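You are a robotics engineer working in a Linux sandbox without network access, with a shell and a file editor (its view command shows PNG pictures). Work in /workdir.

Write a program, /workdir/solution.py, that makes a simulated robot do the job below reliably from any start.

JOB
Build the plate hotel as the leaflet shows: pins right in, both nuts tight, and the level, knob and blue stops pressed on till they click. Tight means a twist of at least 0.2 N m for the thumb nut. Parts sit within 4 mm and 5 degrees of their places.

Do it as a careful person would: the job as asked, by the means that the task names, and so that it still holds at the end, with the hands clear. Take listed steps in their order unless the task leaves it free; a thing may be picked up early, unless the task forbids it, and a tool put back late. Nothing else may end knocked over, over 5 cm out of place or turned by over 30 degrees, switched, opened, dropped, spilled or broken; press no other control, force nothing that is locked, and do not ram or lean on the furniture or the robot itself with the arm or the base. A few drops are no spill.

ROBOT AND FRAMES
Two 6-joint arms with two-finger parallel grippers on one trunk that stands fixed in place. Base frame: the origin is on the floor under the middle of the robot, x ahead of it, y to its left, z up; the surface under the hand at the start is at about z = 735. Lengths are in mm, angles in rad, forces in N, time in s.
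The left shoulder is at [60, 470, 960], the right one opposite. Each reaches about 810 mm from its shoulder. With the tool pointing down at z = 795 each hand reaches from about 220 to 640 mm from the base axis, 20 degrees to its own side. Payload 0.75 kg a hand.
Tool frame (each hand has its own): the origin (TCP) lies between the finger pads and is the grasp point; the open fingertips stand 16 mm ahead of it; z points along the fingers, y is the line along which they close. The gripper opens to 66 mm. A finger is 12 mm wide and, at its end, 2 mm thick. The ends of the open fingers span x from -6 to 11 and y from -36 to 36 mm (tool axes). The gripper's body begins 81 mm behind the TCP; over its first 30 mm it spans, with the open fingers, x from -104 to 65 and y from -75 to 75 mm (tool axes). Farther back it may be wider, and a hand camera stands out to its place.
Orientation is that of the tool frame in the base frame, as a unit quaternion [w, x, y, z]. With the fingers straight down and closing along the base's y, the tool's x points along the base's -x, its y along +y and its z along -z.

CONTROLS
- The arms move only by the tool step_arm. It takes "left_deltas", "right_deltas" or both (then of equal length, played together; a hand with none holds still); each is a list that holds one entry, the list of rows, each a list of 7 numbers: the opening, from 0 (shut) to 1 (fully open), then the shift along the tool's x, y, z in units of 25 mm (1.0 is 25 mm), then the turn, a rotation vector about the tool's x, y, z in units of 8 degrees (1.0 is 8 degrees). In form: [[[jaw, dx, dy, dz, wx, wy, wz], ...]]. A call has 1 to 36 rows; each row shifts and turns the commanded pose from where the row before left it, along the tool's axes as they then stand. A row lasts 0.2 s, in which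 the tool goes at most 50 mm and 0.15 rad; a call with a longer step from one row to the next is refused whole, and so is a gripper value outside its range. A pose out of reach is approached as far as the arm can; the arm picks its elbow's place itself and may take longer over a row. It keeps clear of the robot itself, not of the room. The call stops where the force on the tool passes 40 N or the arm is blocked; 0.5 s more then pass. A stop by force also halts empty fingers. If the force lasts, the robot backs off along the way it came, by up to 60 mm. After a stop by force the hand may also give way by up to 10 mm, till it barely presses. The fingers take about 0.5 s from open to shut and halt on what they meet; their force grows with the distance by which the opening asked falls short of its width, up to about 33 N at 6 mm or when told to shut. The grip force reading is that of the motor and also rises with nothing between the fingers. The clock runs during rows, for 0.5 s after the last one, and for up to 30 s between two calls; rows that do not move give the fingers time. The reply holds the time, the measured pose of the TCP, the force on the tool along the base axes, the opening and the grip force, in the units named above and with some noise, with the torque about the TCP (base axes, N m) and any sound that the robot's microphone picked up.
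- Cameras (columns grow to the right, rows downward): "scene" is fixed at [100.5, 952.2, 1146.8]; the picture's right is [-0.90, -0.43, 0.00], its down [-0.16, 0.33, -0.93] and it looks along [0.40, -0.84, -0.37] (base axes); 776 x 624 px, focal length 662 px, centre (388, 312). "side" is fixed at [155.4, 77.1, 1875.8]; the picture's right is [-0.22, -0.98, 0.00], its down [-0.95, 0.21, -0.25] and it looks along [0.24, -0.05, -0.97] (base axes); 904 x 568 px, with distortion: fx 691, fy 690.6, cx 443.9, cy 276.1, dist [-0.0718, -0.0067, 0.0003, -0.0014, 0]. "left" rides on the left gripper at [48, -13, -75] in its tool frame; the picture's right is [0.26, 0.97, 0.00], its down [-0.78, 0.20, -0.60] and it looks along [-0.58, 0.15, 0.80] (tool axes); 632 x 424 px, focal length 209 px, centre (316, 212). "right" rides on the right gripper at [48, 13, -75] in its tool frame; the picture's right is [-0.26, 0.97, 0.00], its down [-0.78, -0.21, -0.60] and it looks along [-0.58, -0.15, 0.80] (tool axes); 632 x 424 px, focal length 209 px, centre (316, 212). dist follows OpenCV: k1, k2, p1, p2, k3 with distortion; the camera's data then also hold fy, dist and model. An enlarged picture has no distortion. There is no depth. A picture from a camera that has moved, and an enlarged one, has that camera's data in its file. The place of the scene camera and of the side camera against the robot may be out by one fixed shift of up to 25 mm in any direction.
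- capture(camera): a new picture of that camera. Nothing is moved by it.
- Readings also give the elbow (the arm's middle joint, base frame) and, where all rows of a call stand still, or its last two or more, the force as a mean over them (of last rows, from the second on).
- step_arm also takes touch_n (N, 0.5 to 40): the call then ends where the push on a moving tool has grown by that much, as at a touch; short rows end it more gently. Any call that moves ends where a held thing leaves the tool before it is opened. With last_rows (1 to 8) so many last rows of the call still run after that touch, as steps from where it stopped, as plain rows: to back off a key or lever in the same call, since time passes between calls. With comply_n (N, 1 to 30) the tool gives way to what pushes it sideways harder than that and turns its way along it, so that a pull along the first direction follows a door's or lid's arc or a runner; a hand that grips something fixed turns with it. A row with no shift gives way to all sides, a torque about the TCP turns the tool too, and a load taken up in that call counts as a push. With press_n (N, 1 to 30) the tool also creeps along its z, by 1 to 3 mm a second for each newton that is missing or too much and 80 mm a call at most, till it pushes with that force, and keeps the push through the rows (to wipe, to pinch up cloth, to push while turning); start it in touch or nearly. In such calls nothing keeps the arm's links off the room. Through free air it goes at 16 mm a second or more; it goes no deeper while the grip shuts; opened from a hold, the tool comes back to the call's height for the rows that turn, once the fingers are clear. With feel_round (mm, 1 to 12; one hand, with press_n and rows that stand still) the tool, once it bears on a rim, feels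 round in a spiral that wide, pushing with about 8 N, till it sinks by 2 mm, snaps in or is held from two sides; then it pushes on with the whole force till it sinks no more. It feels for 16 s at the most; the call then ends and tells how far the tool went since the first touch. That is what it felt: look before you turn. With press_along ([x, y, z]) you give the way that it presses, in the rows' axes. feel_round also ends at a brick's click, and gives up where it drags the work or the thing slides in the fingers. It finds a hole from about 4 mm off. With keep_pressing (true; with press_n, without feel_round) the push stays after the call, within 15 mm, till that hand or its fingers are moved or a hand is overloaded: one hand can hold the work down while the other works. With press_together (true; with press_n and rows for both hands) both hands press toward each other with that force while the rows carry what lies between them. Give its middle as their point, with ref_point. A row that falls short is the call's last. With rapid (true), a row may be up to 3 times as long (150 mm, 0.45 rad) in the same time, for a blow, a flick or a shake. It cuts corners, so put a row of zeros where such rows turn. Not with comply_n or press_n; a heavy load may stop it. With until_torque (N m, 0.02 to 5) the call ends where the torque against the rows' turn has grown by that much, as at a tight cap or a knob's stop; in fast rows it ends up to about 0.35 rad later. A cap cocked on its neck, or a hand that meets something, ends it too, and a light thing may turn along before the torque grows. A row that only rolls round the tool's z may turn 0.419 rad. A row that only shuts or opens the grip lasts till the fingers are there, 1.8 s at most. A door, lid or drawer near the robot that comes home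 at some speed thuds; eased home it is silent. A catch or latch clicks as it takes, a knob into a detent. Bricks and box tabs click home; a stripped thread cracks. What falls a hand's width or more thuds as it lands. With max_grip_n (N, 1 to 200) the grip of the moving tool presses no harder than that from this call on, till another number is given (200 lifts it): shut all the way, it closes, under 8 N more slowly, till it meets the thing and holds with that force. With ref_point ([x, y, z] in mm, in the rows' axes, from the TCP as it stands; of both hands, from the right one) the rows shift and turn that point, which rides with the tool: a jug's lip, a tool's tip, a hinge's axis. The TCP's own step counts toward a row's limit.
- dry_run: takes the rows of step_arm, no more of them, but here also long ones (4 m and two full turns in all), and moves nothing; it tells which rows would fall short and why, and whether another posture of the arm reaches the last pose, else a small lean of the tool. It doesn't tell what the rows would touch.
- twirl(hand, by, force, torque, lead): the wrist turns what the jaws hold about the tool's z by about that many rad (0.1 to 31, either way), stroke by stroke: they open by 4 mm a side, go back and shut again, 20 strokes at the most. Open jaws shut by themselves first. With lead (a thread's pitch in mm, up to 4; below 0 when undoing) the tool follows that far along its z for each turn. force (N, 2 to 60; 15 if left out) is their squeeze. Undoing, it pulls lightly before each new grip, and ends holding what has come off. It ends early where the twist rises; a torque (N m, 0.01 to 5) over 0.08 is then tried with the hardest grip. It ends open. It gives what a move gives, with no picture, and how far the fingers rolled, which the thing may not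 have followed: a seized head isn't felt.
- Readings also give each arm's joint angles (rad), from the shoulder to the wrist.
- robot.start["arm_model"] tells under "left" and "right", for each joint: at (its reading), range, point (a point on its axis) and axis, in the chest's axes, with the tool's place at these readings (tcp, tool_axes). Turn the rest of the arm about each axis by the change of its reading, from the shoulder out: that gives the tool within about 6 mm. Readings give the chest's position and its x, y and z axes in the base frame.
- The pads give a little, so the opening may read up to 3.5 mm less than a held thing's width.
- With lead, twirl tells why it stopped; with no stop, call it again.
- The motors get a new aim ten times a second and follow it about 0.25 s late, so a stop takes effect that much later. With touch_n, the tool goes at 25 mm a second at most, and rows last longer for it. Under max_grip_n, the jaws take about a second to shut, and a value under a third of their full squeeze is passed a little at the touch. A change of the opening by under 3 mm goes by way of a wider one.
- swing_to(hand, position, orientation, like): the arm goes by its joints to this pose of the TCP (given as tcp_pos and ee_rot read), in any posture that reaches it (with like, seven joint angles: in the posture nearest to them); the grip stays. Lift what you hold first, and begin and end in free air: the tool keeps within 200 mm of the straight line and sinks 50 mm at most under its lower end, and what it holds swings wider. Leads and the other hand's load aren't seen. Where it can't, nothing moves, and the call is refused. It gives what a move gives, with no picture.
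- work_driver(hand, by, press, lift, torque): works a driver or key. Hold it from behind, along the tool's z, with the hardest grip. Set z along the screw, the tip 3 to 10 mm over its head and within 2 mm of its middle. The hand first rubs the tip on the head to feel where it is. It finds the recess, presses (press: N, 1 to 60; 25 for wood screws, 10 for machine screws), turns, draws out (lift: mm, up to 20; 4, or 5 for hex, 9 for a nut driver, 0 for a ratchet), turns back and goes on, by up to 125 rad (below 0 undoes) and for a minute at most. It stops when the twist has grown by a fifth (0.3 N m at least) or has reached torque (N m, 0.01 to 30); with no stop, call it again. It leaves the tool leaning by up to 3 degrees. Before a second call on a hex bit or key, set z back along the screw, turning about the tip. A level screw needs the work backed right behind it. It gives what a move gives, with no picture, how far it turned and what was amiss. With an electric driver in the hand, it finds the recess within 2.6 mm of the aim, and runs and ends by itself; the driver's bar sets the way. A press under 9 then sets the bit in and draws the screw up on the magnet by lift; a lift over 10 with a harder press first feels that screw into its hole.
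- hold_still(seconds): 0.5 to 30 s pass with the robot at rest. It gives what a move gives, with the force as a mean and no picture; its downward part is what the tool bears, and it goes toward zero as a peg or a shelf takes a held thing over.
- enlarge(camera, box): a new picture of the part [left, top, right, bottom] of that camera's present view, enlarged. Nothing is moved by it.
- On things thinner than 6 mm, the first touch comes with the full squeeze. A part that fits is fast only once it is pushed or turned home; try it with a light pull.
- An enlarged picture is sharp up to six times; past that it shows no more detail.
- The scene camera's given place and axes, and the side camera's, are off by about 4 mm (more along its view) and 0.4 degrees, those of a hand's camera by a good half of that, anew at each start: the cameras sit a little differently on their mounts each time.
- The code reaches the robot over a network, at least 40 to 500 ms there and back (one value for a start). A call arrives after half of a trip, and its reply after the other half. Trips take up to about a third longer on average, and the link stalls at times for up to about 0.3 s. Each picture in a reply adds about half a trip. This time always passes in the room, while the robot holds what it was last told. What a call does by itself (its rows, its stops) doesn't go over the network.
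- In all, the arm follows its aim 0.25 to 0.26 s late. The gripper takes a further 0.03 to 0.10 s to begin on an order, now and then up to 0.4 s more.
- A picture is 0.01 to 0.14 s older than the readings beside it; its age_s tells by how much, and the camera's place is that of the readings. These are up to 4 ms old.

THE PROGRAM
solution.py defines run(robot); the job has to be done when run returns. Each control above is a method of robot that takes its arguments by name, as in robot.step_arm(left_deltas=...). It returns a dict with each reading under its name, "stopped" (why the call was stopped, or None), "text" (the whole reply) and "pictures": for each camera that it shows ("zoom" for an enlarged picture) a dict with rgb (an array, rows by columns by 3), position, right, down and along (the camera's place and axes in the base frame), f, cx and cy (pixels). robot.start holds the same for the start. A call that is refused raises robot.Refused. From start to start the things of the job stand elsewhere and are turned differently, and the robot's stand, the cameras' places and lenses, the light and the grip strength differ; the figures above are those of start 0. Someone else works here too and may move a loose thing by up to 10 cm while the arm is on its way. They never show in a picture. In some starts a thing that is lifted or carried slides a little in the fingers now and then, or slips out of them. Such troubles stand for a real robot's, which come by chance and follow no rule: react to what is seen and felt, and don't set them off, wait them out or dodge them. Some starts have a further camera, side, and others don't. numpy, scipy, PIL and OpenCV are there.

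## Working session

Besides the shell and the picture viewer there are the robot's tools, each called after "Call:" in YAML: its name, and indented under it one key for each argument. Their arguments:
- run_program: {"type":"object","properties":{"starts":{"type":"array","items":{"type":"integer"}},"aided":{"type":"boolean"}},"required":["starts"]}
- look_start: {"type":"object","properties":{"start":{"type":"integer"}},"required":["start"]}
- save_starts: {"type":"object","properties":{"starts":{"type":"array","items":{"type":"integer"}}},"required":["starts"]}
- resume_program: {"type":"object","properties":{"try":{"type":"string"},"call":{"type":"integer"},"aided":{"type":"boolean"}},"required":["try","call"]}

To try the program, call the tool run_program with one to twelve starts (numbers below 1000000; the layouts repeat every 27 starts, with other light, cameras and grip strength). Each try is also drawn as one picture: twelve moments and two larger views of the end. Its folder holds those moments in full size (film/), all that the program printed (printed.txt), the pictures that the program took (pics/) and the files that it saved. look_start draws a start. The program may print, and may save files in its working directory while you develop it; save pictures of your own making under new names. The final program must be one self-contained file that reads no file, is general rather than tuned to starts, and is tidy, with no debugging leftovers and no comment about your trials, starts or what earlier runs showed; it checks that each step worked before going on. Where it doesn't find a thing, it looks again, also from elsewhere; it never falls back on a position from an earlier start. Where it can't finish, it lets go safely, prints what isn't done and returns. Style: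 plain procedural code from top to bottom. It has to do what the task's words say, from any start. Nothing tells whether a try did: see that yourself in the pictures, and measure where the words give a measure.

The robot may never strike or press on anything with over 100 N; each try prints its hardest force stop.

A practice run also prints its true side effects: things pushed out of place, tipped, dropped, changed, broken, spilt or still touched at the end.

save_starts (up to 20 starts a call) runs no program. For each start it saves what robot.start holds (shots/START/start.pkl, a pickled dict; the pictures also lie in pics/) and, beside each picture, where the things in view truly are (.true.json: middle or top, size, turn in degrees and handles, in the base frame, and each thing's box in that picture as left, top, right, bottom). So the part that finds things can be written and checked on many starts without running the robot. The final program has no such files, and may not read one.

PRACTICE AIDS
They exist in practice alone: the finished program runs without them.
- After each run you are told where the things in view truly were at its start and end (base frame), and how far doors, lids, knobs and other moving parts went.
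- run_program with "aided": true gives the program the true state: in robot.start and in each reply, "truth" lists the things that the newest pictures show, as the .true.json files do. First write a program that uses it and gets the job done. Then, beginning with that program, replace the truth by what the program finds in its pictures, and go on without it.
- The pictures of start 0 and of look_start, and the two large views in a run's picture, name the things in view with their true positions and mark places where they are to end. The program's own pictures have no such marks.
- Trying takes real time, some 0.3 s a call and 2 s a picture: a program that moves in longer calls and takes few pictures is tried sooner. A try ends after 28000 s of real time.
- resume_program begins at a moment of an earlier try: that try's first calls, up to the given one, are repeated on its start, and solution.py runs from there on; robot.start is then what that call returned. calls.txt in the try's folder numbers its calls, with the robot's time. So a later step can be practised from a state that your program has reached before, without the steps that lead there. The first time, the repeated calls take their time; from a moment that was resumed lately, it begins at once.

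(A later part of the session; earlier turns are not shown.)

```bash
cd /workdir; cat src/j_grip.py src/i_find.py
```

```text
# ---------------------------------------------------------------- choosing a grip
# A seat says where a kind of part belongs in a parent. The part enters along the seat's way,
# by its depth, and waits for that at the stage. Once it is let go, it comes to rest at its home.

BACK_OFF, SPARE, LOW_LEAN = 65, 14, radians(70)


def make_seat(kind, parent, at, depth, force, way=-EZ, aside=None):
    stage = -way * (depth + 28) if aside is None else aside - way * (depth + 8)
    return Record(kind=kind, parent=parent, local=shift(at), home=shift(at), depth=depth, force=force, way=way, stage=stage)


def seat_pose(seat):
    return seat.local if seat.parent is None else place(seat.parent) @ seat.local


@functools.cache
def grips_of(kind, sort="fine"):
    """The tool's poses on the part, each with the width that it grips."""
    found, rest, is_round = [], KINDS[kind].rest, len(KINDS[kind].turns) == 24
    for point, across, width in KINDS[kind].grips.get(sort, ()):
        for angle, flip in itertools.product(np.arange(1 if across[2] else 25 if is_round else 48) * pi / 24, BOTH):
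            along, closing = turn(across * angle) @ (EX if across[2] else -EZ), flip * across
            R = np.c_[np.cross(closing, along), closing, along]
            grip = pose(R, point - R @ PAD)
            grip = grip if sort == "spare" else shift(rest[2, :3] * lift_for(rest @ grip, width, 0)) @ grip
            if (sort == "spare" or lean_of(rest @ grip) < LOW_LEAN) and gap(
                    finger_bodies(grip, width + 5) + [(HAND, grip)], gather([(KINDS[kind].shape, np.eye(4))]), 1) > 0:
                found.append((grip, width))
    return found


def lift_for(tool, width, ground):
    """By how much the tool has to be raised for its open fingertips to clear the ground."""
    lowest = tool[2] @ (3.05, 0, 15.7, 1) - np.abs(tool[2, :2]) @ (4.75, (width + SPARE) / 2 + 2)
    return max(0, ground + 2.5 - lowest)


def lean_of(T):
    return np.arccos(np.clip(-T[2, 2], -1, 1))


def reach_through(arm, poses):
    """The joint angles for these tool poses and their awkwardness, if they join up."""
    path = []
    for T in poses:
        path.append(joints_for(arm, T))
        if path[-1] is None or np.abs(path[-1] - path[0]).max() > 1.1:
            return None
    return Record(poses=poses, path=path, cost=max(awkwardness(q) for q in path))


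def pick_options(plan, part):
    """Ways to take the part by the plan's grip: tool poses for gripping, coming and lifting.

    The grip is raised as far as the ground asks for; for a thin part the fingertips then go down to it.
    A small fallen part may be gripped askew, since it turns between the fingers, and is drawn out backward.
    """
    found, T, ground = [], place(part), ground_under([centre_of(part)])[0]
    skews = (0, -0.4, 0.4) if part.fallen and len(KINDS[part.kind].turns) > 2 and not is_upright(part) else (0,)
    for symmetry, skew in itertools.product(KINDS[part.kind].turns, skews):
        square = T @ symmetry @ plan.grip
        lift = lift_for(square, plan.width, ground)
        if lean_of(square) < LOW_LEAN and lift < 9:
            pads = shift(apply(square, PAD))
            tool = pads @ pose(rot_z(skew), lift * EZ) @ inv(pads) @ square
            back = tool @ shift(0, 0, -BACK_OFF)
            option = reach_through(plan.arm, [tool, back, back if part.fallen else shift(0, 0, 45) @ tool])
            if option:
                dip = shift(0, 0, -np.clip(lift - 4.5, 0, 2.5))
                option.symmetry, option.grip = symmetry, inv(T) @ dip @ tool
                option.squared = inv(T) @ dip @ shift(0, 0, lift) @ square
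                option.cost += 0.6 * lean_of(tool) ** 2 + 0.25 * lift + 2 * abs(skew)
                found.append(option)
    return sorted(found, key=lambda option: option.cost)


def seat_options(arm, seat, grip):
    """Ways to seat a part by this grip: tool poses for seated, leaving and waiting at the stage."""
    found, goal = [], seat_pose(seat)
    least, most = (-LOW_LEAN, LOW_LEAN) if seat.parent is None else KINDS[seat.kind].tilts
    for symmetry in KINDS[seat.kind].turns:
        tool = goal @ symmetry @ grip
        if least <= np.copysign(lean_of(tool), tool[2, 0]) <= most:
            option = reach_through(arm, [tool, tool @ shift(0, 0, -50), shift(goal[:3, :3] @ seat.stage) @ tool])
            if option:
                option.symmetry = symmetry
                found.append(option)
    return sorted(found, key=lambda option: option.cost)


def crowding(plan, option, obstacles):
    """A cost for passing close to things, infinite if the hand would touch one, and for poses that have failed."""
    q, cost = option.path, 0
    for angles in q[0], (q[0] + q[1]) / 2, q[1], q[2]:
        bodies = arm_bodies(plan.arm, angles, min(plan.opening, OPEN))
        tips, hand = gap(bodies[:2], obstacles, 9), gap(bodies[2:4], obstacles, min(20, height_of(bodies[2:4])))
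        if tips < 2 or hand < 7 or height_of(bodies[:2]) < 2:
            return np.inf
        cost = max(cost, (9 - tips) / 5 + (20 - hand) / 12)
    misses = [twist_of(inv(T) @ option.poses[0]) for T in room.letdowns]
    return cost + sum(0.8 for miss in misses if norm(miss[:3]) < 15 and norm(miss[3:]) < 0.4)


def seen_near(arm, shape, T, point, blockers):
    """How many of the shape's edge samples near a point show; all as seen from the camera."""
    edges = edges_in_view([arm.lens], [(shape, np.eye(4))], T, blockers, 1)
    return (norm(apply(T, edges[:, :3]) - point, axis=1) < 35).sum()


def blindness(arm, seat, option, grip, width):
    """A cost for not seeing the seat and the part's leading end from the stage."""
    if seat.parent is None:
        return 0
    back, shape, goal = inv(option.poses[2] @ arm.camera.local), KINDS[seat.kind].shape, seat_pose(seat)
    fingers = [(s, back @ T, 0.8) for s, T in finger_bodies(option.poses[2], width)]
    others = [(t.shape, back @ place(t), 0.3) for t in room.things if t.built and t is not seat.parent]
    part, tip = back @ option.poses[2] @ inv(grip), leading_end(seat.kind)
    counts = [seen_near(arm, shape, part, apply(part, tip), fingers),
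              seen_near(arm, seat.parent.shape, back @ place(seat.parent),
                        apply(back @ goal, tip - seat.depth * seat.way), fingers + others + [(shape, part, 0.3)])]
    return sum(1.5 * np.exp(-count / 25) for count in counts)


def leading_end(kind):
    return np.array({"nest": (0, 83, 0), "pin": (0, 29, 0)}.get(kind, (0, 0, 0)), float)


def best_of(options, penalty):
    """The cheapest of options that are sorted by cost, once a penalty is added."""
    best = None
    for option in options:
        if best is not None and option.cost >= best.total - 0.15:
            break
        option.total = option.cost + penalty(option)
        if option.total < (np.inf if best is None else best.total):
            best = option
    return best


def all_but(parts):
    return gather([body_of(t) for t in room.things if t not in parts])


def bare_plans(kind, sort="fine", spare=SPARE):
    return [Record(arm=arm, grip=grip, width=width, opening=width + spare, total=float(sort != "fine"))
            for arm in room.arms for grip, width in grips_of(kind, sort)]


def is_upright(part):
    return not KINDS[part.kind].falls or place(part)[2, 2] > 0.7


def all_picks(part, obstacles, bound=np.inf, spare=SPARE):
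    """Yields the ways to take the part by any grip."""
    plans = [plan for sort in ("fine", "rough", "spare")[:2 + part.fallen] for plan in bare_plans(part.kind, sort, spare)]
    return filter(None, (with_pick(plan, part, obstacles, bound) for plan in plans))


def best_picks(part, obstacles):
    """The ways to take the part, the cheapest first; with the fingers barely open if there is no other."""
    return by_cost(all_picks(part, obstacles)) or by_cost(all_picks(part, obstacles, spare=6))


def with_pick(plan, part, obstacles, bound=np.inf):
    """The plan with the best way to take the part added, if the two cost less than bound."""
    options = [o for o in pick_options(plan, part) if plan.total + o.cost < bound]
    pick = best_of(options, lambda option: crowding(plan, option, obstacles))
    if pick and plan.total + pick.total < bound:
        return Record(**{**vars(plan), "part": part, "pick": pick, "total": plan.total + pick.total})
    return None


def with_put(plan, seat, obstacles, bound=np.inf):
    """The plan with the best way into the seat added, if the two cost less than bound."""
    options = [o for o in seat_options(plan.arm, seat, plan.grip) if plan.total + o.cost < bound]
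    put = best_of(options, lambda option: crowding(plan, option, obstacles))
    total = plan.total + put.total if put else np.inf
    if put and seat.parent is not None:
        far_side = plan.arm.side * (seat_pose(seat) - place(things_of("foot")[0]))[1, 3] > 35
        total += blindness(plan.arm, seat, put, plan.grip, plan.width) + 3.5 * far_side
    return Record(**{**vars(plan), "seat": seat, "put": put, "total": total}) if total < bound else None


def by_cost(plans):
    return sorted(filter(None, plans), key=lambda plan: plan.total)


def complete(halves, add, what, obstacles, bound=np.inf):
    """The cheapest plan under bound that add makes of one of the half plans, or None."""
    best = None
    for half in halves:
        if half.total < bound - 0.15:
            best = add(half, what, obstacles, bound) or best
            bound = best.total if best else bound
    return best


def ways_to_lay(part):
    """Pairs of a pose in which to let go of the part on the table and the one that it then comes to rest in.

    One that has tipped over is turned up in stages, since the hand cannot lean far near the table.
    """
    kind = KINDS[part.kind]
    if is_upright(part):
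        return [(kind.rest, kind.rest)]
    if part.kind == "target":
        return [(kind.falls[0], kind.falls[0])]
    return [(laid_down(part.shape, rot_y(-radians(tilt))), rest)
            for tilt, rest in ((0, kind.rest), (15, kind.rest), (105, kind.falls[0]))[:2 + int(place(part)[2, 2] < -0.7)]]


def free_spots(part):
    """Yields seats on the table with room around them, in a mixed order that starts near the part."""
    obstacles = all_but([part])
    lo, hi = np.maximum(room.bench[0], (205, -620)), np.minimum(room.bench[1], (800, 620))
    draws = room.chance.uniform((*lo, -pi, 0.2, 0), (*hi, pi, 1, 200), (4000, 5))
    draws = draws[np.argsort(norm(draws[:, :2] - centre_of(part)[:2], axis=1) * draws[:, 3] + draws[:, 4])]
    for (x, y, yaw, _, _), (laid, rest) in zip(draws, itertools.cycle(ways_to_lay(part))):
        spot = make_seat(part.kind, None, (0, 0, 0), 0, 0, -laid[2, :3])
        spot.local, spot.home = [pose(rot_z(yaw), (x, y, TABLE)) @ T for T in (laid, rest)]
        outline = apply(spot.local, skin_of(part.shape))[:, :2]
        if (outline > lo).all() and (outline < hi).all() and gap([(part.shape, spot.local)], obstacles, 15) >= 15:
            yield spot


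def lying_at(part, spot):
    return Record(**{**vars(part), "local": spot.home, "fallen": False})


def plan_by_table(part, puts, bound):
    """The first of two moves by way of the table that end with one of puts and cost less than bound."""
    obstacles, best = all_but([part]), None
    picks = best_picks(part, obstacles)
    for count, spot in enumerate(free_spots(part) if picks else ()):
        if count > (40 if best else 120 if bound < np.inf else 700):
            break
        second = complete(puts, with_pick, lying_at(part, spot), obstacles, bound - picks[0].total)
        first = second and complete(picks, with_put, spot, obstacles, bound - second.total)
        if first:
            best, bound = first, first.total + second.total
            best.both = bound
    return best


def plan_next(parts, seats):
    """The best way to bring one of the parts into one of the seats, or first to a better spot; or None."""
    kind, obstacles = parts[0].kind, all_but(parts)
    plans = bare_plans(kind) + bare_plans(kind, "spare") * (kind == "target" and not is_upright(parts[0]))
    puts = by_cost(with_put(plan, seat, obstacles) for plan in plans for seat in seats)
    best = next(iter(by_cost(complete(puts, with_pick, part, all_but([part])) for part in parts)), None)
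    if puts and not (kind == "target" and is_upright(parts[0])) and not (best and best.total < 4):
        bound = best.total - 1 if best else np.inf
        for part in sorted(parts, key=lambda part: puts[0].arm.side * centre_of(part)[1]):
            first = plan_by_table(part, puts, bound)
            best, bound = (first, first.both - 0.5) if first else (best, bound)
    return best
# ---------------------------------------------------------------- finding things on the table

KIT = {"foot": 1, "leaflet": 1, "nest": 4, "upright": 2, "bar": 1, "target": 1,
       "knob": 1, "level": 1, "pin": 2, "stop": 4, "post": 1, "nut": 2}
COLOURS = {"knob": "red", "level": "green", "pin": "yellow", "stop": "blue", "post": "dark", "nut": "dark"}
SEARCH = {"foot": ((0, 2 * pi), [0]), "leaflet": ((-2, -1.1), [0]), "bar": ((0, pi), [0]),
          **dict.fromkeys(("nest", "upright"), ((0, pi), [0, pi])),
          "pin": ((0, pi), [a + b for a in (0, pi) for b in (0, 0.4, -0.4)]),
          **dict.fromkeys(("post", "target"), ((0, pi), [0, 0.5, -0.5]))}
WHOLE_TABLE = 530, 0, 750


def table_points(arm, uv, height=TABLE):
    """Where the rays through these pixels meet a level plane; far away for those that miss it."""
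    camera = place(arm.camera)
    rays = np.c_[(uv - arm.lens.centre) / arm.lens.f, np.ones(len(uv))] @ camera[:3, :3].T
    return camera[:3, 3] + rays * (camera[2, 3] - height) / np.maximum(-rays[:, 2:], 0.05)


def ground_under(points):
    """The height of the table, or of the foot's plate, below each of these points."""
    on_plate = [(np.abs(apply(inv(place(foot)), points)[:, :2]) < (165, 100)).all(1) for foot in things_of("foot")]
    return TABLE + 14 * sum(on_plate, np.zeros(len(points)))


def colour_classes(tone, bench):
    """How well each pixel fits each class of colour, judged against the blue of the table."""
    red, green, blue = np.moveaxis(tone, 2, 0)
    light, warm, fresh = (red + green + blue) / 3, red - blue, green - (red + blue) / 2
    bluish = bench & (warm < np.percentile(warm[bench], 12) + 0.07)
    warm, fresh = warm - np.median(warm[bluish]), fresh - np.median(fresh[bluish])
    plain = (bench & (np.abs(warm) < 0.07)).astype(np.float32)
    total, weight = [cv2.blur(m, (121, 121)) for m in (plain * light, plain)]
    light = light - (total + 0.02 * np.median(light[bluish])) / (weight + 0.02)
    table = ramp(np.abs(warm), 0.17, 0.09) * ramp(light, 0.3, 0.15) * ramp(light, -0.9, -0.6)
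    return dict(table=table, solid=1 - table, blue=ramp(warm, -0.1, -0.3),
                dark=ramp(light, -0.25, -0.55) * ramp(warm, 0, 0.12) * ramp(warm, 0.8, 0.6),
                red=ramp(warm, 0.5, 0.8) * ramp(fresh, -0.08, -0.2),
                green=ramp(warm, 0.15, 0.35) * ramp(fresh - 0.5 * warm, -0.17, -0.08) * ramp(fresh, 0.04, 0.12),
                yellow=ramp(warm, 0.4, 0.65) * ramp(fresh, -0.06, 0.04) * ramp(fresh - 0.5 * warm, -0.08, -0.17))


def ground_in_view(arm, height):
    """Masks of the camera's view: where the ground of this height could show, and which of that is the bench."""
    camera, size = place(arm.camera), tuple(int(v) for v in arm.lens.size)
    uv = np.stack(np.meshgrid(np.arange(1.5, size[0], 4), np.arange(1.5, size[1], 4)), -1)
    points = table_points(arm, uv.reshape(-1, 2), height)
    free = unhidden(apply(inv(camera), points + 2 * EZ), blockers_for(arm, None, camera))
    free &= ground_under(points) == height
    bench = free & (np.abs(points[:, :2] - (530, 0)) < (360, 620)).all(1)
    return [cv2.resize(m.reshape(uv.shape[:2]).astype(np.uint8), size) for m in (free, bench)]


def edge_map(picture):
    slope = norm([cv2.Sobel(picture.tone, -1, dx, 1 - dx, scale=1 / 8) for dx in (0, 1)], axis=(0, 3))
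    return cv2.dilate(ramp(slope, 0.02, 0.06), np.ones((5, 5)))


def colour_maps(arm, pictures):
    """The classes of colour and the edges over the camera's whole view.

    "free" marks where the table could show, and "bare" where it or the foot's plate should show no edge.
    """
    (free, bench), (plate, _) = ground_in_view(arm, TABLE), ground_in_view(arm, TABLE + 14)
    bare = cv2.erode(free, np.ones((5, 5))) | cv2.erode(plate, np.ones((5, 5)))
    maps = {"free": np.zeros(free.shape, np.float32)}
    for picture in pictures:
        scale = arm.lens.f / picture.f
        M = np.c_[np.eye(2) * scale, arm.lens.centre - picture.centre * scale]
        tone, edge = [cv2.warpAffine(image, M, free.shape[::-1], flags=cv2.INTER_NEAREST)
                      for image in (picture.tone, edge_map(picture))]
        shown = tone[..., 0] > 0
        if bench[shown].sum() > 500:
            for name, image in dict(colour_classes(tone, shown & (bench > 0)), edge=edge, free=free, bare=bare).items():
                maps.setdefault(name, 0 * maps["free"])[shown] = image[shown]
    return maps


def probes_of(thing, rest):
    """Pairs of a colour and points of a resting thing that show it: first inside it, then beside it."""
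    kind, shape, back = thing.kind, thing.shape, inv(rest)
    large = kind in ("foot", "leaflet")
    margin, top = (7, 70) if large else (5, np.inf)
    points = np.random.RandomState(0).uniform(shape.lo - 2 * margin, shape.hi + 2 * margin, (20000, 3))
    depth, feet = depth_outside(shape, points), apply(back, apply(rest, points) * (1, 1, 0))
    covered = sight_blocked(shape, apply(back, 1e4 * EZ), feet, 0.8 * margin).any(1)
    rim = np.minimum(points - shape.lo, shape.hi - points)[:, shape.hi - shape.lo > 100].min(1, initial=99)
    points = apply(rest, points)
    low = (points[:, 2] > 0) & (points[:, 2] < top)
    inside = points[(depth < -1) & low & ((rim > 5) & (rim < 16) if large else True)]
    beside = points[(depth > margin) & (depth < 1.5 * margin) & low & ~covered]
    probes = [(COLOURS.get(kind, "solid"), inside[:40]), ("table", beside[:40])]
    return probes + [("dark", points[(depth < 0) & (points[:, 2] > 22)][:24])] * (kind == "foot")


def map_values(arm, image, points):
    """The image's values at rows of points in the room; zero outside it."""
    uv = project(arm.lens, apply(inv(place(arm.camera)), points)).astype(np.float32)
    return np.vstack([cv2.remap(image, uv[k:k + 30000], None, cv2.INTER_NEAREST) for k in range(0, len(uv), 30000)])


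def likely_spots(arm, maps, probes, turns, near, count):
    """The places and turns on the table where the probes best fit the colours; near is (x, y, radius)."""
    colour, inside = probes[0]
    size = norm(inside[:, :2], axis=1).max()
    step = np.clip(size / 20, 2.5, 7)
    grid = np.stack(np.meshgrid(*[np.arange(c - near[2], c + near[2], step) for c in near[:2]], [TABLE]), -1)
    grid = grid.reshape(-1, 3)
    grid[:, 2] = ground_under(grid)
    nearby = cv2.dilate(maps[colour] * maps["free"], np.ones((9, 9) if size > 60 else (1, 1)))
    grid = grid[(np.abs(grid[:, :2] - (530, 0)) < (360, 720)).all(1)
                & (map_values(arm, nearby, grid[:, None] + np.percentile(inside[:, 2], 25) * EZ)[:, 0] > 0.4)]
    if not len(grid):
        return []
    turns = np.arange(*turns, np.clip(2.2 * step / size, 0.07, 0.4))
    scores = np.ones((len(turns), len(grid)))
    for colour, points in probes:
        image = (maps[colour] - 0.6) * maps["free"]
        scores *= [1 + map_values(arm, image, grid[:, None] + points @ rot_z(a).T).mean(1) / 0.6 for a in turns]
    found = []
    while len(found) < count and scores.max() > 1.25:
        a, k = np.unravel_index(scores.argmax(), scores.shape)
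        found.append(pose(rot_z(turns[a]), grid[k]))
        scores[:, norm(grid - grid[k], axis=1) < 20 + size / 3] = 0
    return found


def set_on_table(thing, T, doubt):
    """Believes the thing to rest at T, give or take doubt in mm and a hundredth of that in rad.

    One that has fallen may be propped up.
    """
    thing.parent, thing.local = None, T
    propped = [norm(thing.shape.hi - thing.shape.lo) / 20, 0.08, 0.08] if thing.fallen else [0.3, 0.003, 0.003]
    level = [5, 0.04, 0.04] if thing.kind == "leaflet" else propped
    loosen(thing, spread_at(upright_frame(thing), [doubt, doubt, *level, doubt / 100]), 0)


def rate_guess(arm, pictures, maps, thing, spot, rest, probes):
    """Fits the thing as resting near the spot; the fit's merit is zero if it is not there."""
    kind, shape = thing.kind, thing.shape
    set_on_table(thing, spot @ rest, 30)
    fit = fit_thing(arm, pictures, thing, np.clip(norm(shape.hi) / 20, 3, 10))
    fit.guess, T = thing.local, thing.local @ twist_pose(fit.change)
    inside, beside = [apply(T @ inv(rest), points)[None] for _, points in probes[:2]]
    shown = map_values(arm, maps["free"], np.hstack([inside, inside, beside])).mean()
    filled = map_values(arm, maps[probes[0][0]], inside).mean()
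    others = gather([body_of(t) for t in room.things if t.kind not in ("unseen", "stand") and not rides_on(t, thing)
                     and (kind, t.kind) != ("target", "holder")])
    least = 0.4 if thing.fallen else {"foot": 0.6, "leaflet": 0.6, "nest": 0.75, "upright": 0.75}.get(kind, 0.88)
    sound = (fit.match > 0.72 and fit.count > 15 and fit.surprise < 30 and filled > (0.25 if thing.fallen else 0.45 * shown)
             and shown > least and gap([(shape, T)], others, 0) > -4)
    fit.merit = sound * (fit.proof if thing.fallen else fit.match ** 2 * fit.score)
    if room.verbose: print('   ',kind, spot[:3, 3], round(yaw_of(spot), 2), rest[2,:3].round(1), 'match',round(fit.match, 2), fit.count, round(fit.score), round(fit.proof,1), 'sur',round(fit.surprise, 1),'shown', round(shown, 2),'filled',round(filled,2),sound)
    return fit


def resting_guesses(arm, pictures, maps, thing, near):
    """Yields the best fit of the thing, as it is laid out on the table, for each likely spot."""
    rest = KINDS[thing.kind].rest
    probes = probes_of(thing, rest)
    turns, flips = SEARCH.get(thing.kind, ((0, 0.01), [0]))
    for spot in likely_spots(arm, maps, probes, turns, near, 3):
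        yield max((rate_guess(arm, pictures, maps, thing, spot @ pose(rot_z(a)), rest, probes) for a in flips),
                  key=lambda fit: fit.merit)


def fallen_guesses(arm, pictures, maps, thing, near):
    """The fits of the thing in all ways that it may have fallen, the best first."""
    kind, maps, fits = KINDS[thing.kind], dict(maps, free=maps["bare"]), []
    for rest in [kind.rest] + kind.falls:
        edges = facing_edges(thing.shape, apply(inv(rest), 1e4 * EZ))
        outline = apply(rest, edges[edges[:, 13] > 0, :3])
        probes = [probes_of(thing, rest)[0], ("edge", outline[np.linspace(0, len(outline) - 1, 60).astype(int)])]
        flips = 2 if np.ptp(outline) > 100 else 1 if len(kind.turns) == 24 and abs(rest[2, 2]) > 0.9 else 8
        for spot in likely_spots(arm, maps, probes, (0, 2 * pi if flips > 1 else 0.01), near, 3):
            fits += [rate_guess(arm, pictures, maps, thing, spot @ pose(rot_z(2 * pi * k / flips)), rest, probes)
                     for k in range(flips)]
    return sorted(fits, key=lambda fit: -fit.merit)


def find_in_view(arm, pictures, thing, near=WHOLE_TABLE):
    """Looks for a missing thing in these pictures."""
    maps = colour_maps(arm, pictures)
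    guesses = fallen_guesses if thing.fallen else resting_guesses
    for fit in guesses(arm, pictures, maps, thing, near) if "table" in maps else ():
        if fit.merit > 0:
            set_on_table(thing, fit.guess, 30)
            correct(fit.H, fit.S, fit.change, fit.cov)
            room.missing.remove(thing)
            room.things.append(thing)
            return True
    return False


def lose(thing):
    thing.built = False
    room.things.remove(thing)
    room.missing.append(thing)


def make_sure(arm, thing):
    """Finds a fallen thing anew from close by. False if it was a mistake."""
    middle, size = centre_of(thing), norm(thing.shape.hi - thing.shape.lo)
    if thing.fallen and any(go_and_view(arm, middle, distance + 0.7 * size, (30, 45, 60), thing=thing)
                            for distance in (110, 200)):
        pictures = look_over(arm, apply(place(thing), skin_of(thing.shape)), 15 + size / 6)
        lose(thing)
        return find_in_view(arm, pictures, thing, (*middle[:2], 20 + size / 2))
    return True


def study(arm, near=WHOLE_TABLE):
    """Follows up the known things in the camera's view and looks for the missing ones."""
    pictures = shoot_clear_half(arm)
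    for thing in sorted(room.things, key=lambda t: -norm(t.shape.hi)):
        if thing.kind in KIT and thing.kind != "leaflet":
            observe(arm, pictures, thing, 0.65)
    found = []
    for kind in KIT:
        found += itertools.takewhile(lambda thing: find_in_view(arm, pictures, thing, near),
                                     [t for t in room.missing if t.kind == kind])
    for thing in found:
        make_sure(arm, thing)


SURVEY = [((480, 130), 430, (0, 15, 30), 0), ((330, 280), 420, (0, 15), 0), ((660, 280), 400, (0, 15, 30), 0),
          ((470, 60), 300, (45,), 1), ((470, 60), 300, (45,), -1)]
SECOND_LOOKS = [((x, y), 330, (0, 15, 30), quarter) for quarter in (0, 2)
                for x, y in ((700, 480), (300, 480), (500, 450), (290, 80), (720, 100), (520, 200))]


def scan(arm, views, needed=None):
    """Studies the table from these views on the arm's side, all of them or while needed() holds."""
    for (x, y), distance, leans, quarter in views:
        if needed is None or needed():
            across = rot_z(arm.side * quarter * pi / 2) @ EY
            if go_and_view(arm, (x, -arm.side * y, TABLE), distance, leans, across):
                study(arm)


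def look_for(kinds):
    """Searches the table for the missing things of these kinds."""
    def needed():
        return any(t.kind in kinds for t in room.missing)
    for views, arm in itertools.product((SECOND_LOOKS[:6], SURVEY[:3] + SECOND_LOOKS[6:]), room.arms[::-1]):
        if needed():
            park(other_arm(arm))
            scan(arm, views, needed)
    return not needed()


def survey():
    """Finds the kit and, from seeing it in many postures, the arms' offsets."""
    unseen = add_thing("unseen", None, np.eye(4))
    for arm in room.arms:
        park(other_arm(arm))
        scan(arm, SURVEY)
    look_for(KIT)
    room.things.remove(unseen)
    mark_bench()


def mark_bench():
    """Takes the ground that the kit covers as safe to put things on."""
    points = np.vstack([apply(place(t), skin_of(t.shape)) for t in room.things if t.kind in KIT] + [[450, 0, 0]])
    room.bench = points[:, :2].min(0), points[:, :2].max(0)
```

```bash
cd /workdir; cat src/f_arm.py src/g_plan.py src/l_nut.py
```

```text
# ---------------------------------------------------------------- the arms
# q holds the six joint angles as the motors read them. The soft joints trail their command
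# by a sag and by the friction band, so the command runs that much ahead of the path.

UPPER_ARM, FOREARM, WRIST, BEND, OPEN = 305.85, 300.0, 199.75, 0.19596, 66.0
LOWEST = np.array([-2.9, -1.7, 0.5, -2.9, 0.22, -2.9])
HIGHEST = np.array([2.9, 1.2, 2.9, 2.9, 2.1, 2.9])
STIFFNESS = np.array([72, 240, 210, 30, 130, 9]) * 1e3
WANDER = np.array([1.0, 1.0, 1.0, 2.5, 2.0, 2.5]) / 1e3


def link_poses(arm, q):
    s = arm.side
    upper = pose(rot_z(s * q[0]) @ rot_y(q[1] + BEND), (60, -470 * s, 960))
    fore = upper @ pose(rot_y(q[2] - BEND), (0, 0, UPPER_ARM))
    wrist = fore @ pose(rot_z(s * q[3]) @ rot_y(q[4]) @ rot_z(s * q[5]), (0, 0, FOREARM))
    return upper, fore, wrist @ shift(0, 0, WRIST)


def tool_pose(arm, q):
    return link_poses(arm, q)[2]


def jacobian(arm, q):
    """The tool's twist, in its own frame, for a turn of each joint."""
    upper, fore, tool = [inv(tool_pose(arm, q)) @ T for T in link_poses(arm, q)]
    s = arm.side
    axes = np.array([s * upper[:3, :3] @ rot_y(-q[1] - BEND) @ EZ, upper[:3, 1], fore[:3, 1], s * fore[:3, 2],
                     rot_z(-s * q[5]) @ EY, s * EZ])
    points = np.array([upper[:3, 3], upper[:3, 3], fore[:3, 3]] + [-WRIST * EZ] * 3)
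    return np.c_[np.cross(points, axes), axes].T


def joints_for(arm, T):
    """The motor angles that truly bring the tool to T, or None."""
    s, T = arm.side, inv(place(arm.parent)) @ T @ inv(arm.tool.local)
    wrist = T[:3, 3] - WRIST * T[:3, 2] - (60, -470 * s, 960)
    fold = (wrist @ wrist - UPPER_ARM ** 2 - FOREARM ** 2) / (2 * UPPER_ARM * FOREARM)
    if abs(fold) > 1:
        return None
    heading, elbow = np.arctan2(wrist[1], wrist[0]), np.arccos(fold)
    pitch = np.arctan2(norm(wrist[:2]), wrist[2]) - np.arctan2(FOREARM * sin(elbow), UPPER_ARM + FOREARM * fold)
    M = (rot_z(heading) @ rot_y(pitch + elbow)).T @ T[:3, :3]
    q = np.array([s * heading, pitch - BEND, elbow + BEND, s * np.arctan2(M[1, 2], M[0, 2]),
                  np.arccos(np.clip(M[2, 2], -1, 1)), s * np.arctan2(M[2, 1], -M[2, 0])]) - arm.offsets
    return q if (q > LOWEST).all() and (q < HIGHEST).all() else None


def true_pose(arm, q):
    return place(arm.parent) @ tool_pose(arm, q + arm.offsets) @ arm.tool.local


def set_joints(arm, q):
    """Takes in new motor angles. What the offsets do not explain fades as the arm moves."""
    step = twist_of(inv(tool_pose(arm, arm.q)) @ tool_pose(arm, q))
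    kept = np.exp(-norm(step[:3]) / 200 - norm(step[3:]) / 0.8)
    arm.q, arm.basis, arm.local = q, jacobian(arm, q + arm.offsets), tool_pose(arm, q + arm.offsets)
    arm.tool.local = blend(np.eye(4), arm.tool.local, kept)
    noise = (arm.basis * WANDER ** 2) @ arm.basis.T + np.diag([0.2] * 3 + [0] * 3)
    loosen(arm.tool, (1 - kept ** 2) * noise, kept)


def read_joints(arm, reply):
    """The joint readings, refined by the finer reading of the tool's position."""
    q = np.delete(reply[arm.name + "_joint angles"], 2)
    miss = apply(inv(tool_pose(arm, q)), reply[arm.name + "_tcp_pos"])
    J = jacobian(arm, q)[:3]
    return q + J.T @ np.linalg.solve(J @ J.T + 100 * np.eye(3), miss)


def listen(reply):
    room.heard += reply["text"].partition("heard:")[2].partition("\n")[0]
    return reply


def take_reply(reply):
    for arm in room.arms:
        if arm.name + "_tcp_pos" in reply:
            set_joints(arm, read_joints(arm, reply))
            arm.width = float(reply[arm.name + "_grip_width"])
    return listen(reply)


def sag_and_band(q):
    """By how much the command has to lead the joints to bear the arm's weight, and to overcome friction."""
    load = 8.1 * sin(q[1] + BEND) + 4.8 * sin(q[1] + q[2])
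    return np.array([[0, -2.3 * load, -7.5, 0, 0, 0], [1.9, 4 + abs(load), 5, 3, 2, 2.5]]) / 1e3


def stand_easy(arm):
    """Takes it that the command just bears the arm where it is."""
    arm.goal, arm.strain, arm.aim = arm.q, np.zeros(6), arm.q + sag_and_band(arm.q)[0]


def add_arm(name, stand, start):
    base = add_node(stand, np.eye(4), [1.5, 1.5, 1.5, 0.002, 0.002, 0.002])
    arm = add_node(base, np.eye(4), [0.015, 0.02, 0.025, 0.05, 0.06, 0.06], name=name, offsets=np.zeros(6),
                   side=-1 if name == "left" else 1, width=OPEN, jaw=OPEN)
    arm.q = read_joints(arm, start)
    stand_easy(arm)
    arm.tool = add_node(arm, np.eye(4), [0.8, 0.8, 0.5, 0.003, 0.003, 0.003])
    arm.mount = inv(tool_pose(arm, arm.q)) @ make_picture(start["pictures"][name]).pose
    arm.camera = add_node(arm.tool, arm.mount, [2.5, 2.5, 2.5, 0.005, 0.005, 0.005])
    set_joints(arm, arm.q)
    return arm


def steps_between(arm, a, b, length, angle):
    """Joint angles from a (left out) to b, in steps that move the tool no more than that."""
    count = 1
    while True:
        path = [a + (b - a) * k / count for k in range(count + 1)]
        poses = [tool_pose(arm, q) for q in path]
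        moves = np.array([twist_of(inv(A) @ B) for A, B in zip(poses, poses[1:])])
        excess = max(norm(moves[:, :3], axis=1).max() / length, norm(moves[:, 3:], axis=1).max() / angle)
        if excess <= 1:
            return path[1:]
        count = int(count * excess) + 1


def play(moves, **options):
    """Plays pairs of an arm and its commanded joint angles. Returns False if the robot stopped the move."""
    for first in range(0, len(moves[0][1]), 36):
        rows, before = {}, [arm.aim for arm in room.arms]
        for arm, aims in moves:
            for q in aims[first:first + 36]:
                step = twist_of(inv(tool_pose(arm, arm.aim)) @ tool_pose(arm, q))
                row = [float(v) for v in (arm.jaw / OPEN, *step[:3] / 25, *step[3:] / radians(8))]
                rows.setdefault(arm.name + "_deltas", [[]])[0].append(row)
                arm.aim = q
        try:
            reply = take_reply(room.robot.step_arm(**rows, **options))
        except room.robot.Refused:
            room.arms[0].aim, room.arms[1].aim = before
            return False
        if reply["stopped"] or "out of reach" in reply["text"]:
            for arm, _ in moves:
                stand_easy(arm)
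            return False
    return True


def command(arm, aims, **options):
    return play([(arm, [q for a, b in zip([arm.aim] + aims, aims) for q in steps_between(arm, a, b, 48, 0.147)])],
                **options)


def aims_for(arm, path):
    """The commanded joint angles that take the arm along the path."""
    aims = []
    for q in path:
        moving = np.abs(q - arm.goal) > 4e-4
        arm.goal, arm.strain = np.where(moving, q, arm.goal), np.where(moving, np.sign(q - arm.goal), arm.strain)
        sag, band = sag_and_band(arm.goal)
        aims.append(arm.goal + sag + band * arm.strain)
    return aims + aims[-1:]


def bear_on(arm, path, **options):
    """Commands the path of joint angles, even if something holds the tool back."""
    return command(arm, aims_for(arm, path), **options)


def follow(arm, path):
    """Moves through free air along the path of joint angles."""
    sag, band = sag_and_band(arm.q)
    arm.goal, arm.strain = arm.q, np.clip((arm.aim - arm.q - sag) / band, -1, 1)
    done = bear_on(arm, path)
    sag, band = sag_and_band(arm.q)
    arm.goal, arm.aim = arm.q, arm.q + sag + band * arm.strain
    return done


def slackened(arm, aims):
    """The aims, and after a pause one without the lead against friction: so nothing creeps on between calls."""
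    arm.strain = np.zeros(6)
    return aims + aims[-1:] * 2 + [arm.goal + sag_and_band(arm.goal)[0]]


def shove(arm, path):
    """Pushes along the path of joint angles, if there is one, as far as the tool will go."""
    command(arm, slackened(arm, aims_for(arm, path or [arm.q])))


def press(arm, wrench):
    """Pushes with this force and torque (N and N mm, in the tool's frame) from where the tool is."""
    spring = jacobian(arm, arm.q).T @ wrench / STIFFNESS
    sag, band = sag_and_band(arm.q)
    arm.goal = arm.q + spring
    aim = arm.goal + sag + band * np.tanh(spring / band)
    command(arm, slackened(arm, [arm.aim + (aim - arm.aim) * share for share in (1 / 3, 2 / 3, 1, 1)]))


def relax(arm):
    """Takes all push off the tool, which stays where it is."""
    command(arm, [arm.q + sag_and_band(arm.q)[0]] * 2)
    arm.goal, arm.strain = arm.q, np.zeros(6)


def set_jaw(arm, width, rows=1):
    arm.jaw = float(np.clip(width, 0, OPEN))
    command(arm, [arm.aim] * rows)
# ---------------------------------------------------------------- keeping clear
# A body is a pair of a shape and its pose in the room.

LIFTS = [(0, 0), (0.12, 0), (0.25, 0), (0.2, 0.4), (0.4, 0.2), (0.55, 0.5)]
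GATES = [(-80, 0, 10), (-80, 70, 10), (-80, 150, 10), (-80, 150, -50), (0, 140, 10), (-140, 60, -40),
         (-140, 150, -100), (-70, 220, -110)]


def skin_of(shape):
    """Points along the shape's edges, thinned out for distance checks."""
    if not hasattr(shape, "skin"):
        points = np.vstack(shape.corners + [shape.all_samples[:, :3]])
        cell = np.clip(norm(shape.hi - shape.lo) / 40, 3, 12)
        shape.skin = points[np.unique(points // cell, axis=0, return_index=True)[1]]
    return shape.skin


def gather(bodies):
    """Prepares bodies for many distance checks."""
    poses = np.array([T for _, T in bodies]).reshape(-1, 4, 4)
    return Record(bodies=bodies, back=inv(poses), lo=np.array([s.lo for s, _ in bodies]).reshape(-1, 3),
                  hi=np.array([s.hi for s, _ in bodies]).reshape(-1, 3))


def reach_into(shape, points, limit):
    points = points[((points > shape.lo - limit) & (points < shape.hi + limit)).all(1)]
    return min(limit, depth_outside(shape, points).min()) if len(points) else limit


def gap(bodies, obstacles, limit):
    """The least distance of the bodies from the gathered obstacles, if that is under limit."""
    for shape, T in bodies:
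        M = obstacles.back @ T
        middle = M[:, :3, :3] @ middle_of(shape) + M[:, :3, 3]
        half = np.abs(M[:, :3, :3]) @ (shape.hi - shape.lo) / 2 + limit
        for i in np.flatnonzero(((middle + half > obstacles.lo) & (middle - half < obstacles.hi)).all(1)):
            other = obstacles.bodies[i][0]
            limit = reach_into(other, apply(M[i], skin_of(shape)), limit)
            limit = reach_into(shape, apply(inv(M[i]), skin_of(other)), limit)
            if limit <= 0:
                return limit
    return limit


def height_of(bodies):
    return min((skin_of(shape) @ T[2, :3]).min() + T[2, 3] for shape, T in bodies) - TABLE


def finger_bodies(T, width):
    return [(FINGERS[s], T @ shift(0, s * width / 2, 0)) for s in BOTH]


def arm_bodies(arm, q, width):
    """The fingers, the hand and the two limbs."""
    base = place(arm.parent)
    upper, fore, tool = link_poses(arm, q + arm.offsets)
    T = base @ tool @ arm.tool.local
    return finger_bodies(T, width) + [(HAND, T), (LIMB, base @ fore), (LIMB, base @ upper)]


def other_arm(arm):
    return room.arms[arm is room.arms[0]]


def load_of(arm):
    return [t for t in room.things if rides_on(t, arm.tool)]


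def surroundings(arm, without=()):
    """The bodies that this arm has to keep clear of."""
    other = other_arm(arm)
    return ([body_of(t) for t in room.things
             if not any(rides_on(t, node) for node in (arm.tool, *without))]
            + arm_bodies(other, other.q, other.width))


def moving_bodies(arm, q, width):
    T = true_pose(arm, q) @ inv(place(arm.tool))
    return arm_bodies(arm, q, width)[:4] + [(t.shape, T @ place(t)) for t in load_of(arm)]


def clearance(arm, q, width, obstacles, limit):
    bodies = moving_bodies(arm, q, width)
    return gap(bodies, obstacles, min(limit, height_of(bodies)))


def way_is_clear(arm, stops, obstacles, margin):
    """Whether the way through these joint angles keeps the margin, which narrows toward its ends.

    It must not lead the wrist over the shoulder, where the arm would swing round.
    """
    if min(UPPER_ARM * sin(q[1] + BEND) + FOREARM * sin(q[1] + q[2]) for q in stops[1:-1]) < 80:
        return False
    width = max(arm.jaw, arm.width)
    path = [q for a, b in zip(stops, stops[1:]) for q in steps_between(arm, a, b, 14, 0.09)]
    spare = [clearance(arm, q, width, obstacles, margin) for q in (stops[0], stops[-1])]
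    for k in sorted(range(len(path)), key=lambda k: k * 0.618034 % 1):
        needed = min(margin, spare[0] - 1 + 1.5 * k, spare[1] - 1 + 1.5 * (len(path) - 1 - k))
        if clearance(arm, path[k], width, obstacles, margin) < needed:
            return False
    return True


def raised(q, amounts):
    """q with the shoulder raised and the elbow folded by these angles."""
    return np.clip(q + [0, -amounts[0] - amounts[1] / 2, amounts[1], 0, 0, 0], LOWEST, HIGHEST)


def drop_risk(arm, a, b):
    """How bad it would be if the load fell between these joint angles.

    It is worse from high up, at the table's front edge, and onto the foot or behind it.
    """
    points = np.array([true_pose(arm, q)[:3, 3] for q in steps_between(arm, a, b, 40, 0.135)])
    x, y, z = apply(inv(place(things_of("foot")[0])), points).T
    return (0.5 + z / 120 + 2 * ramp(points[:, 0], 260, 190)
            + ramp(np.abs(x), 210, 130) * (2 * ramp(y, -170, -100) + 3 * ramp(y, 0, 70))).sum()


def ways_with_load(arm, goal):
    """Pairs of joint angles to pass through; first those that keep the load low and come to the goal from the front."""
    firsts = [np.r_[raised(arm.q, lift)[:3], q[3:]] for lift in LIFTS[:4] for q in (arm.q, goal)]
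    lasts = [joints_for(arm, shift(x, -arm.side * y, z) @ true_pose(arm, goal)) for x, y, z in GATES]
    lasts = [q for q in lasts if q is not None and np.abs(q - goal).max() < 1] + [raised(goal, lift) for lift in LIFTS]
    before, after = [drop_risk(arm, arm.q, q) for q in firsts], [drop_risk(arm, q, goal) for q in lasts]
    ways = [(a + drop_risk(arm, first, last) + b, first, last)
            for (a, first), (b, last) in itertools.product(zip(before, firsts), zip(after, lasts))]
    return [way[1:] for way in sorted(ways, key=lambda way: way[0])]


def find_way(arm, goal):
    """Joint angles to pass through on the way to goal, or None."""
    obstacles, chance = gather(surroundings(arm)), np.random.RandomState(0)
    lifts = sorted(itertools.product(LIFTS, LIFTS), key=np.sum) + list(chance.uniform((-0.1, -0.4), (0.7, 1), (60, 2, 2)))
    ways = ways_with_load(arm, goal) if load_of(arm) and things_of("foot") else []
    ways += [(raised(arm.q, first), raised(goal, last)) for first, last in lifts]
    for margin, way in itertools.product((24, 12), ways):
        if way_is_clear(arm, [arm.q, *way, goal], obstacles, margin):
            return [arm.q, *way, goal]
    return None


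def eased(arm, stops):
    """A path through the stops that starts and ends slowly."""
    fine = np.array([stops[0]] + [q for a, b in zip(stops, stops[1:]) for q in steps_between(arm, a, b, 6, 0.02)])
    moves = np.array([twist_of(inv(tool_pose(arm, a)) @ tool_pose(arm, b)) for a, b in zip(fine, fine[1:])])
    cost = np.r_[0, np.cumsum(np.maximum(norm(moves[:, :3], axis=1) / 40, norm(moves[:, 3:], axis=1) / 0.135) + 1e-9)]
    count = int(cost[-1] + 2.5)
    pace = np.minimum(np.minimum(np.arange(count) + 1, count - np.arange(count) - 0.4), 2.5)
    return list(np.array([np.interp(np.cumsum(pace) / pace.sum() * cost[-1], cost, j) for j in fine.T]).T)


def travel(arm, goal):
    stops = find_way(arm, goal)
    return stops is not None and follow(arm, eased(arm, stops))


def line_to(arm, T, step=8, start=None):
    """Joint angles that take the tool straight to T, or None."""
    start = place(arm.tool) if start is None else start
    move = twist_of(inv(start) @ T)
    count = int(max(norm(move[:3]) / step, norm(move[3:]) / 0.1)) + 1
    path = [joints_for(arm, blend(start, T, (k + 1) / count)) for k in range(count)]
    if any(q is None for q in path) or np.abs(np.diff([path[0]] + path, axis=0)).max() > 0.8:
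        return None
    return path


def glide(arm, T, step=8):
    path = line_to(arm, T, step)
    return path is not None and follow(arm, path)


def park(arm):
    goal = np.array([-0.25, -0.6, 1.9, 0, 1.3, 0])
    if np.abs(arm.q - goal)[:3].max() > 0.1:
        travel(arm, np.r_[goal[:5], arm.q[5]])


def awkwardness(q):
    """A cost for postures near the arm's limits or a straight wrist."""
    near = np.minimum(q - LOWEST, HIGHEST - q)
    return np.square(np.maximum(1 - near / [0.3, 0.2, 0.35, 0.3, 0.35, 0.3], 0)).sum() + 0.1 * abs(q[3])
# ---------------------------------------------------------------- screwing a nut down
# The hand cannot reach the studs from straight above. It leans, and swings round the stud in strokes.

NUT_DOWN, NUT_WIDTH, PITCH, TIGHT = 195.2, 26, 1.0, 0.27


def stroke_for(arm, stud, grip, obstacles):
    """The longest run of clockwise turns of this grip about the stud that the arm can swing through."""
    best, run, last = [], [], None
    for angle in -np.arange(80) * radians(7.5):
        q = joints_for(arm, stud @ pose(rot_z(angle)) @ grip)
        if q is not None:
            bodies = arm_bodies(arm, q, NUT_WIDTH + SPARE)
            if awkwardness(q) > 0.7 or gap(bodies[2:4], obstacles, 12) < 12 or gap(bodies[:2], obstacles, 1) < 1:
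                q = None
        if q is None or (run and np.abs(q - last).max() > 0.3):
            run = []
        if q is not None:
            run, last = run + [angle], q
        best = max(best, run[:20], key=len)
    return best


def plan_stroke(nut):
    """The arm, the grip and the turns that give the longest stroke."""
    stud = place(nut.parent) @ shift(0, 0, NUT_DOWN)
    obstacles = all_but([nut])
    return max((Record(arm=arm, grip=grip, turns=stroke_for(arm, stud, grip, obstacles))
                for arm in room.arms for grip, _ in grips_of("nut") if lean_of(grip) < radians(48)),
               key=lambda stroke: len(stroke.turns) - lean_of(stroke.grip))


def swing(stroke, nut, turns, lower=0):
    """The joint angles for these turns of the grip about the stud; the last step is slowed."""
    stud = place(nut.parent) @ shift(0, 0, nut.local[2, 3] - lower)
    turns = [*turns[:-1], *np.interp([0.55, 0.85, 1], [0, 1], turns[-2:])]
    path = [joints_for(stroke.arm, stud @ pose(rot_z(angle)) @ stroke.grip) for angle in turns]
    return [q for q in path if q is not None] or [stroke.arm.q]


def height_of_nut(arm, nut):
    """Looks at the nut. Returns how far it stands above the tie bar, or None if it is not on the stud."""
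    pictures = look_over(arm, [centre_of(nut)], 35)
    loosen(nut, np.diag([0, 0, 0.4, 0, 0, 0]))
    seen = [follow_up(arm, pictures, thing) for thing in (things_of("bar", True)[0], nut.parent, nut)]
    return nut.local[2, 3] - NUT_DOWN if seen[2] else None


def screw_down(nut):
    """Turns the nut till it sits on the bar and twice in a row resists with the tight torque."""
    stroke = plan_stroke(nut)
    arm, turns, stalls, height = stroke.arm, stroke.turns, 0, None
    park(other_arm(arm))
    arm.jaw = NUT_WIDTH + SPARE
    if len(turns) < 5 or not (travel(arm, swing(stroke, nut, turns[1::-1], -22)[-1])):
        return False
    height_of_nut(arm, nut)
    glide(arm, true_pose(arm, swing(stroke, nut, turns[1::-1])[-1]))
    for count in range(int(16 * pi / PITCH / (turns[0] - turns[-1])) + 15):
        if count % 5 == 0 or stalls or height is None:
            height = height_of_nut(arm, nut)
        steer(arm, true_pose(arm, swing(stroke, nut, turns[1::-1])[-1]), PAD, 2.5, 2)
        set_jaw(arm, 0)
        before, gripped = place(arm.tool), holds(arm, NUT_WIDTH)
        steps = np.arange(turns[0], turns[-1], -0.04)[1:25] if stalls else turns[1:]
        free = not gripped or bear_on(arm, swing(stroke, nut, steps, 1.5), until_torque=TIGHT)
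        turned = norm(turn_vector(inv(before) @ place(arm.tool)))
        nut.local[2, 3] = max(NUT_DOWN, nut.local[2, 3] - PITCH * turned / (2 * pi))
        stalls = 0 if free else stalls + 1
        set_jaw(arm, NUT_WIDTH + SPARE)
        if not gripped or (stalls > 1 and height is not None and height < 1.8) or stalls > 5:
            break
        back = [angle for angle in turns[::-1] if turns[0] - angle < turned - 0.05]
        follow(arm, swing(stroke, nut, [turns[0] - turned] + back + turns[:1] * (not back)))
    let_go(arm, NUT_WIDTH + SPARE)
    nut.fast = gripped and 1 < stalls <= 5
```

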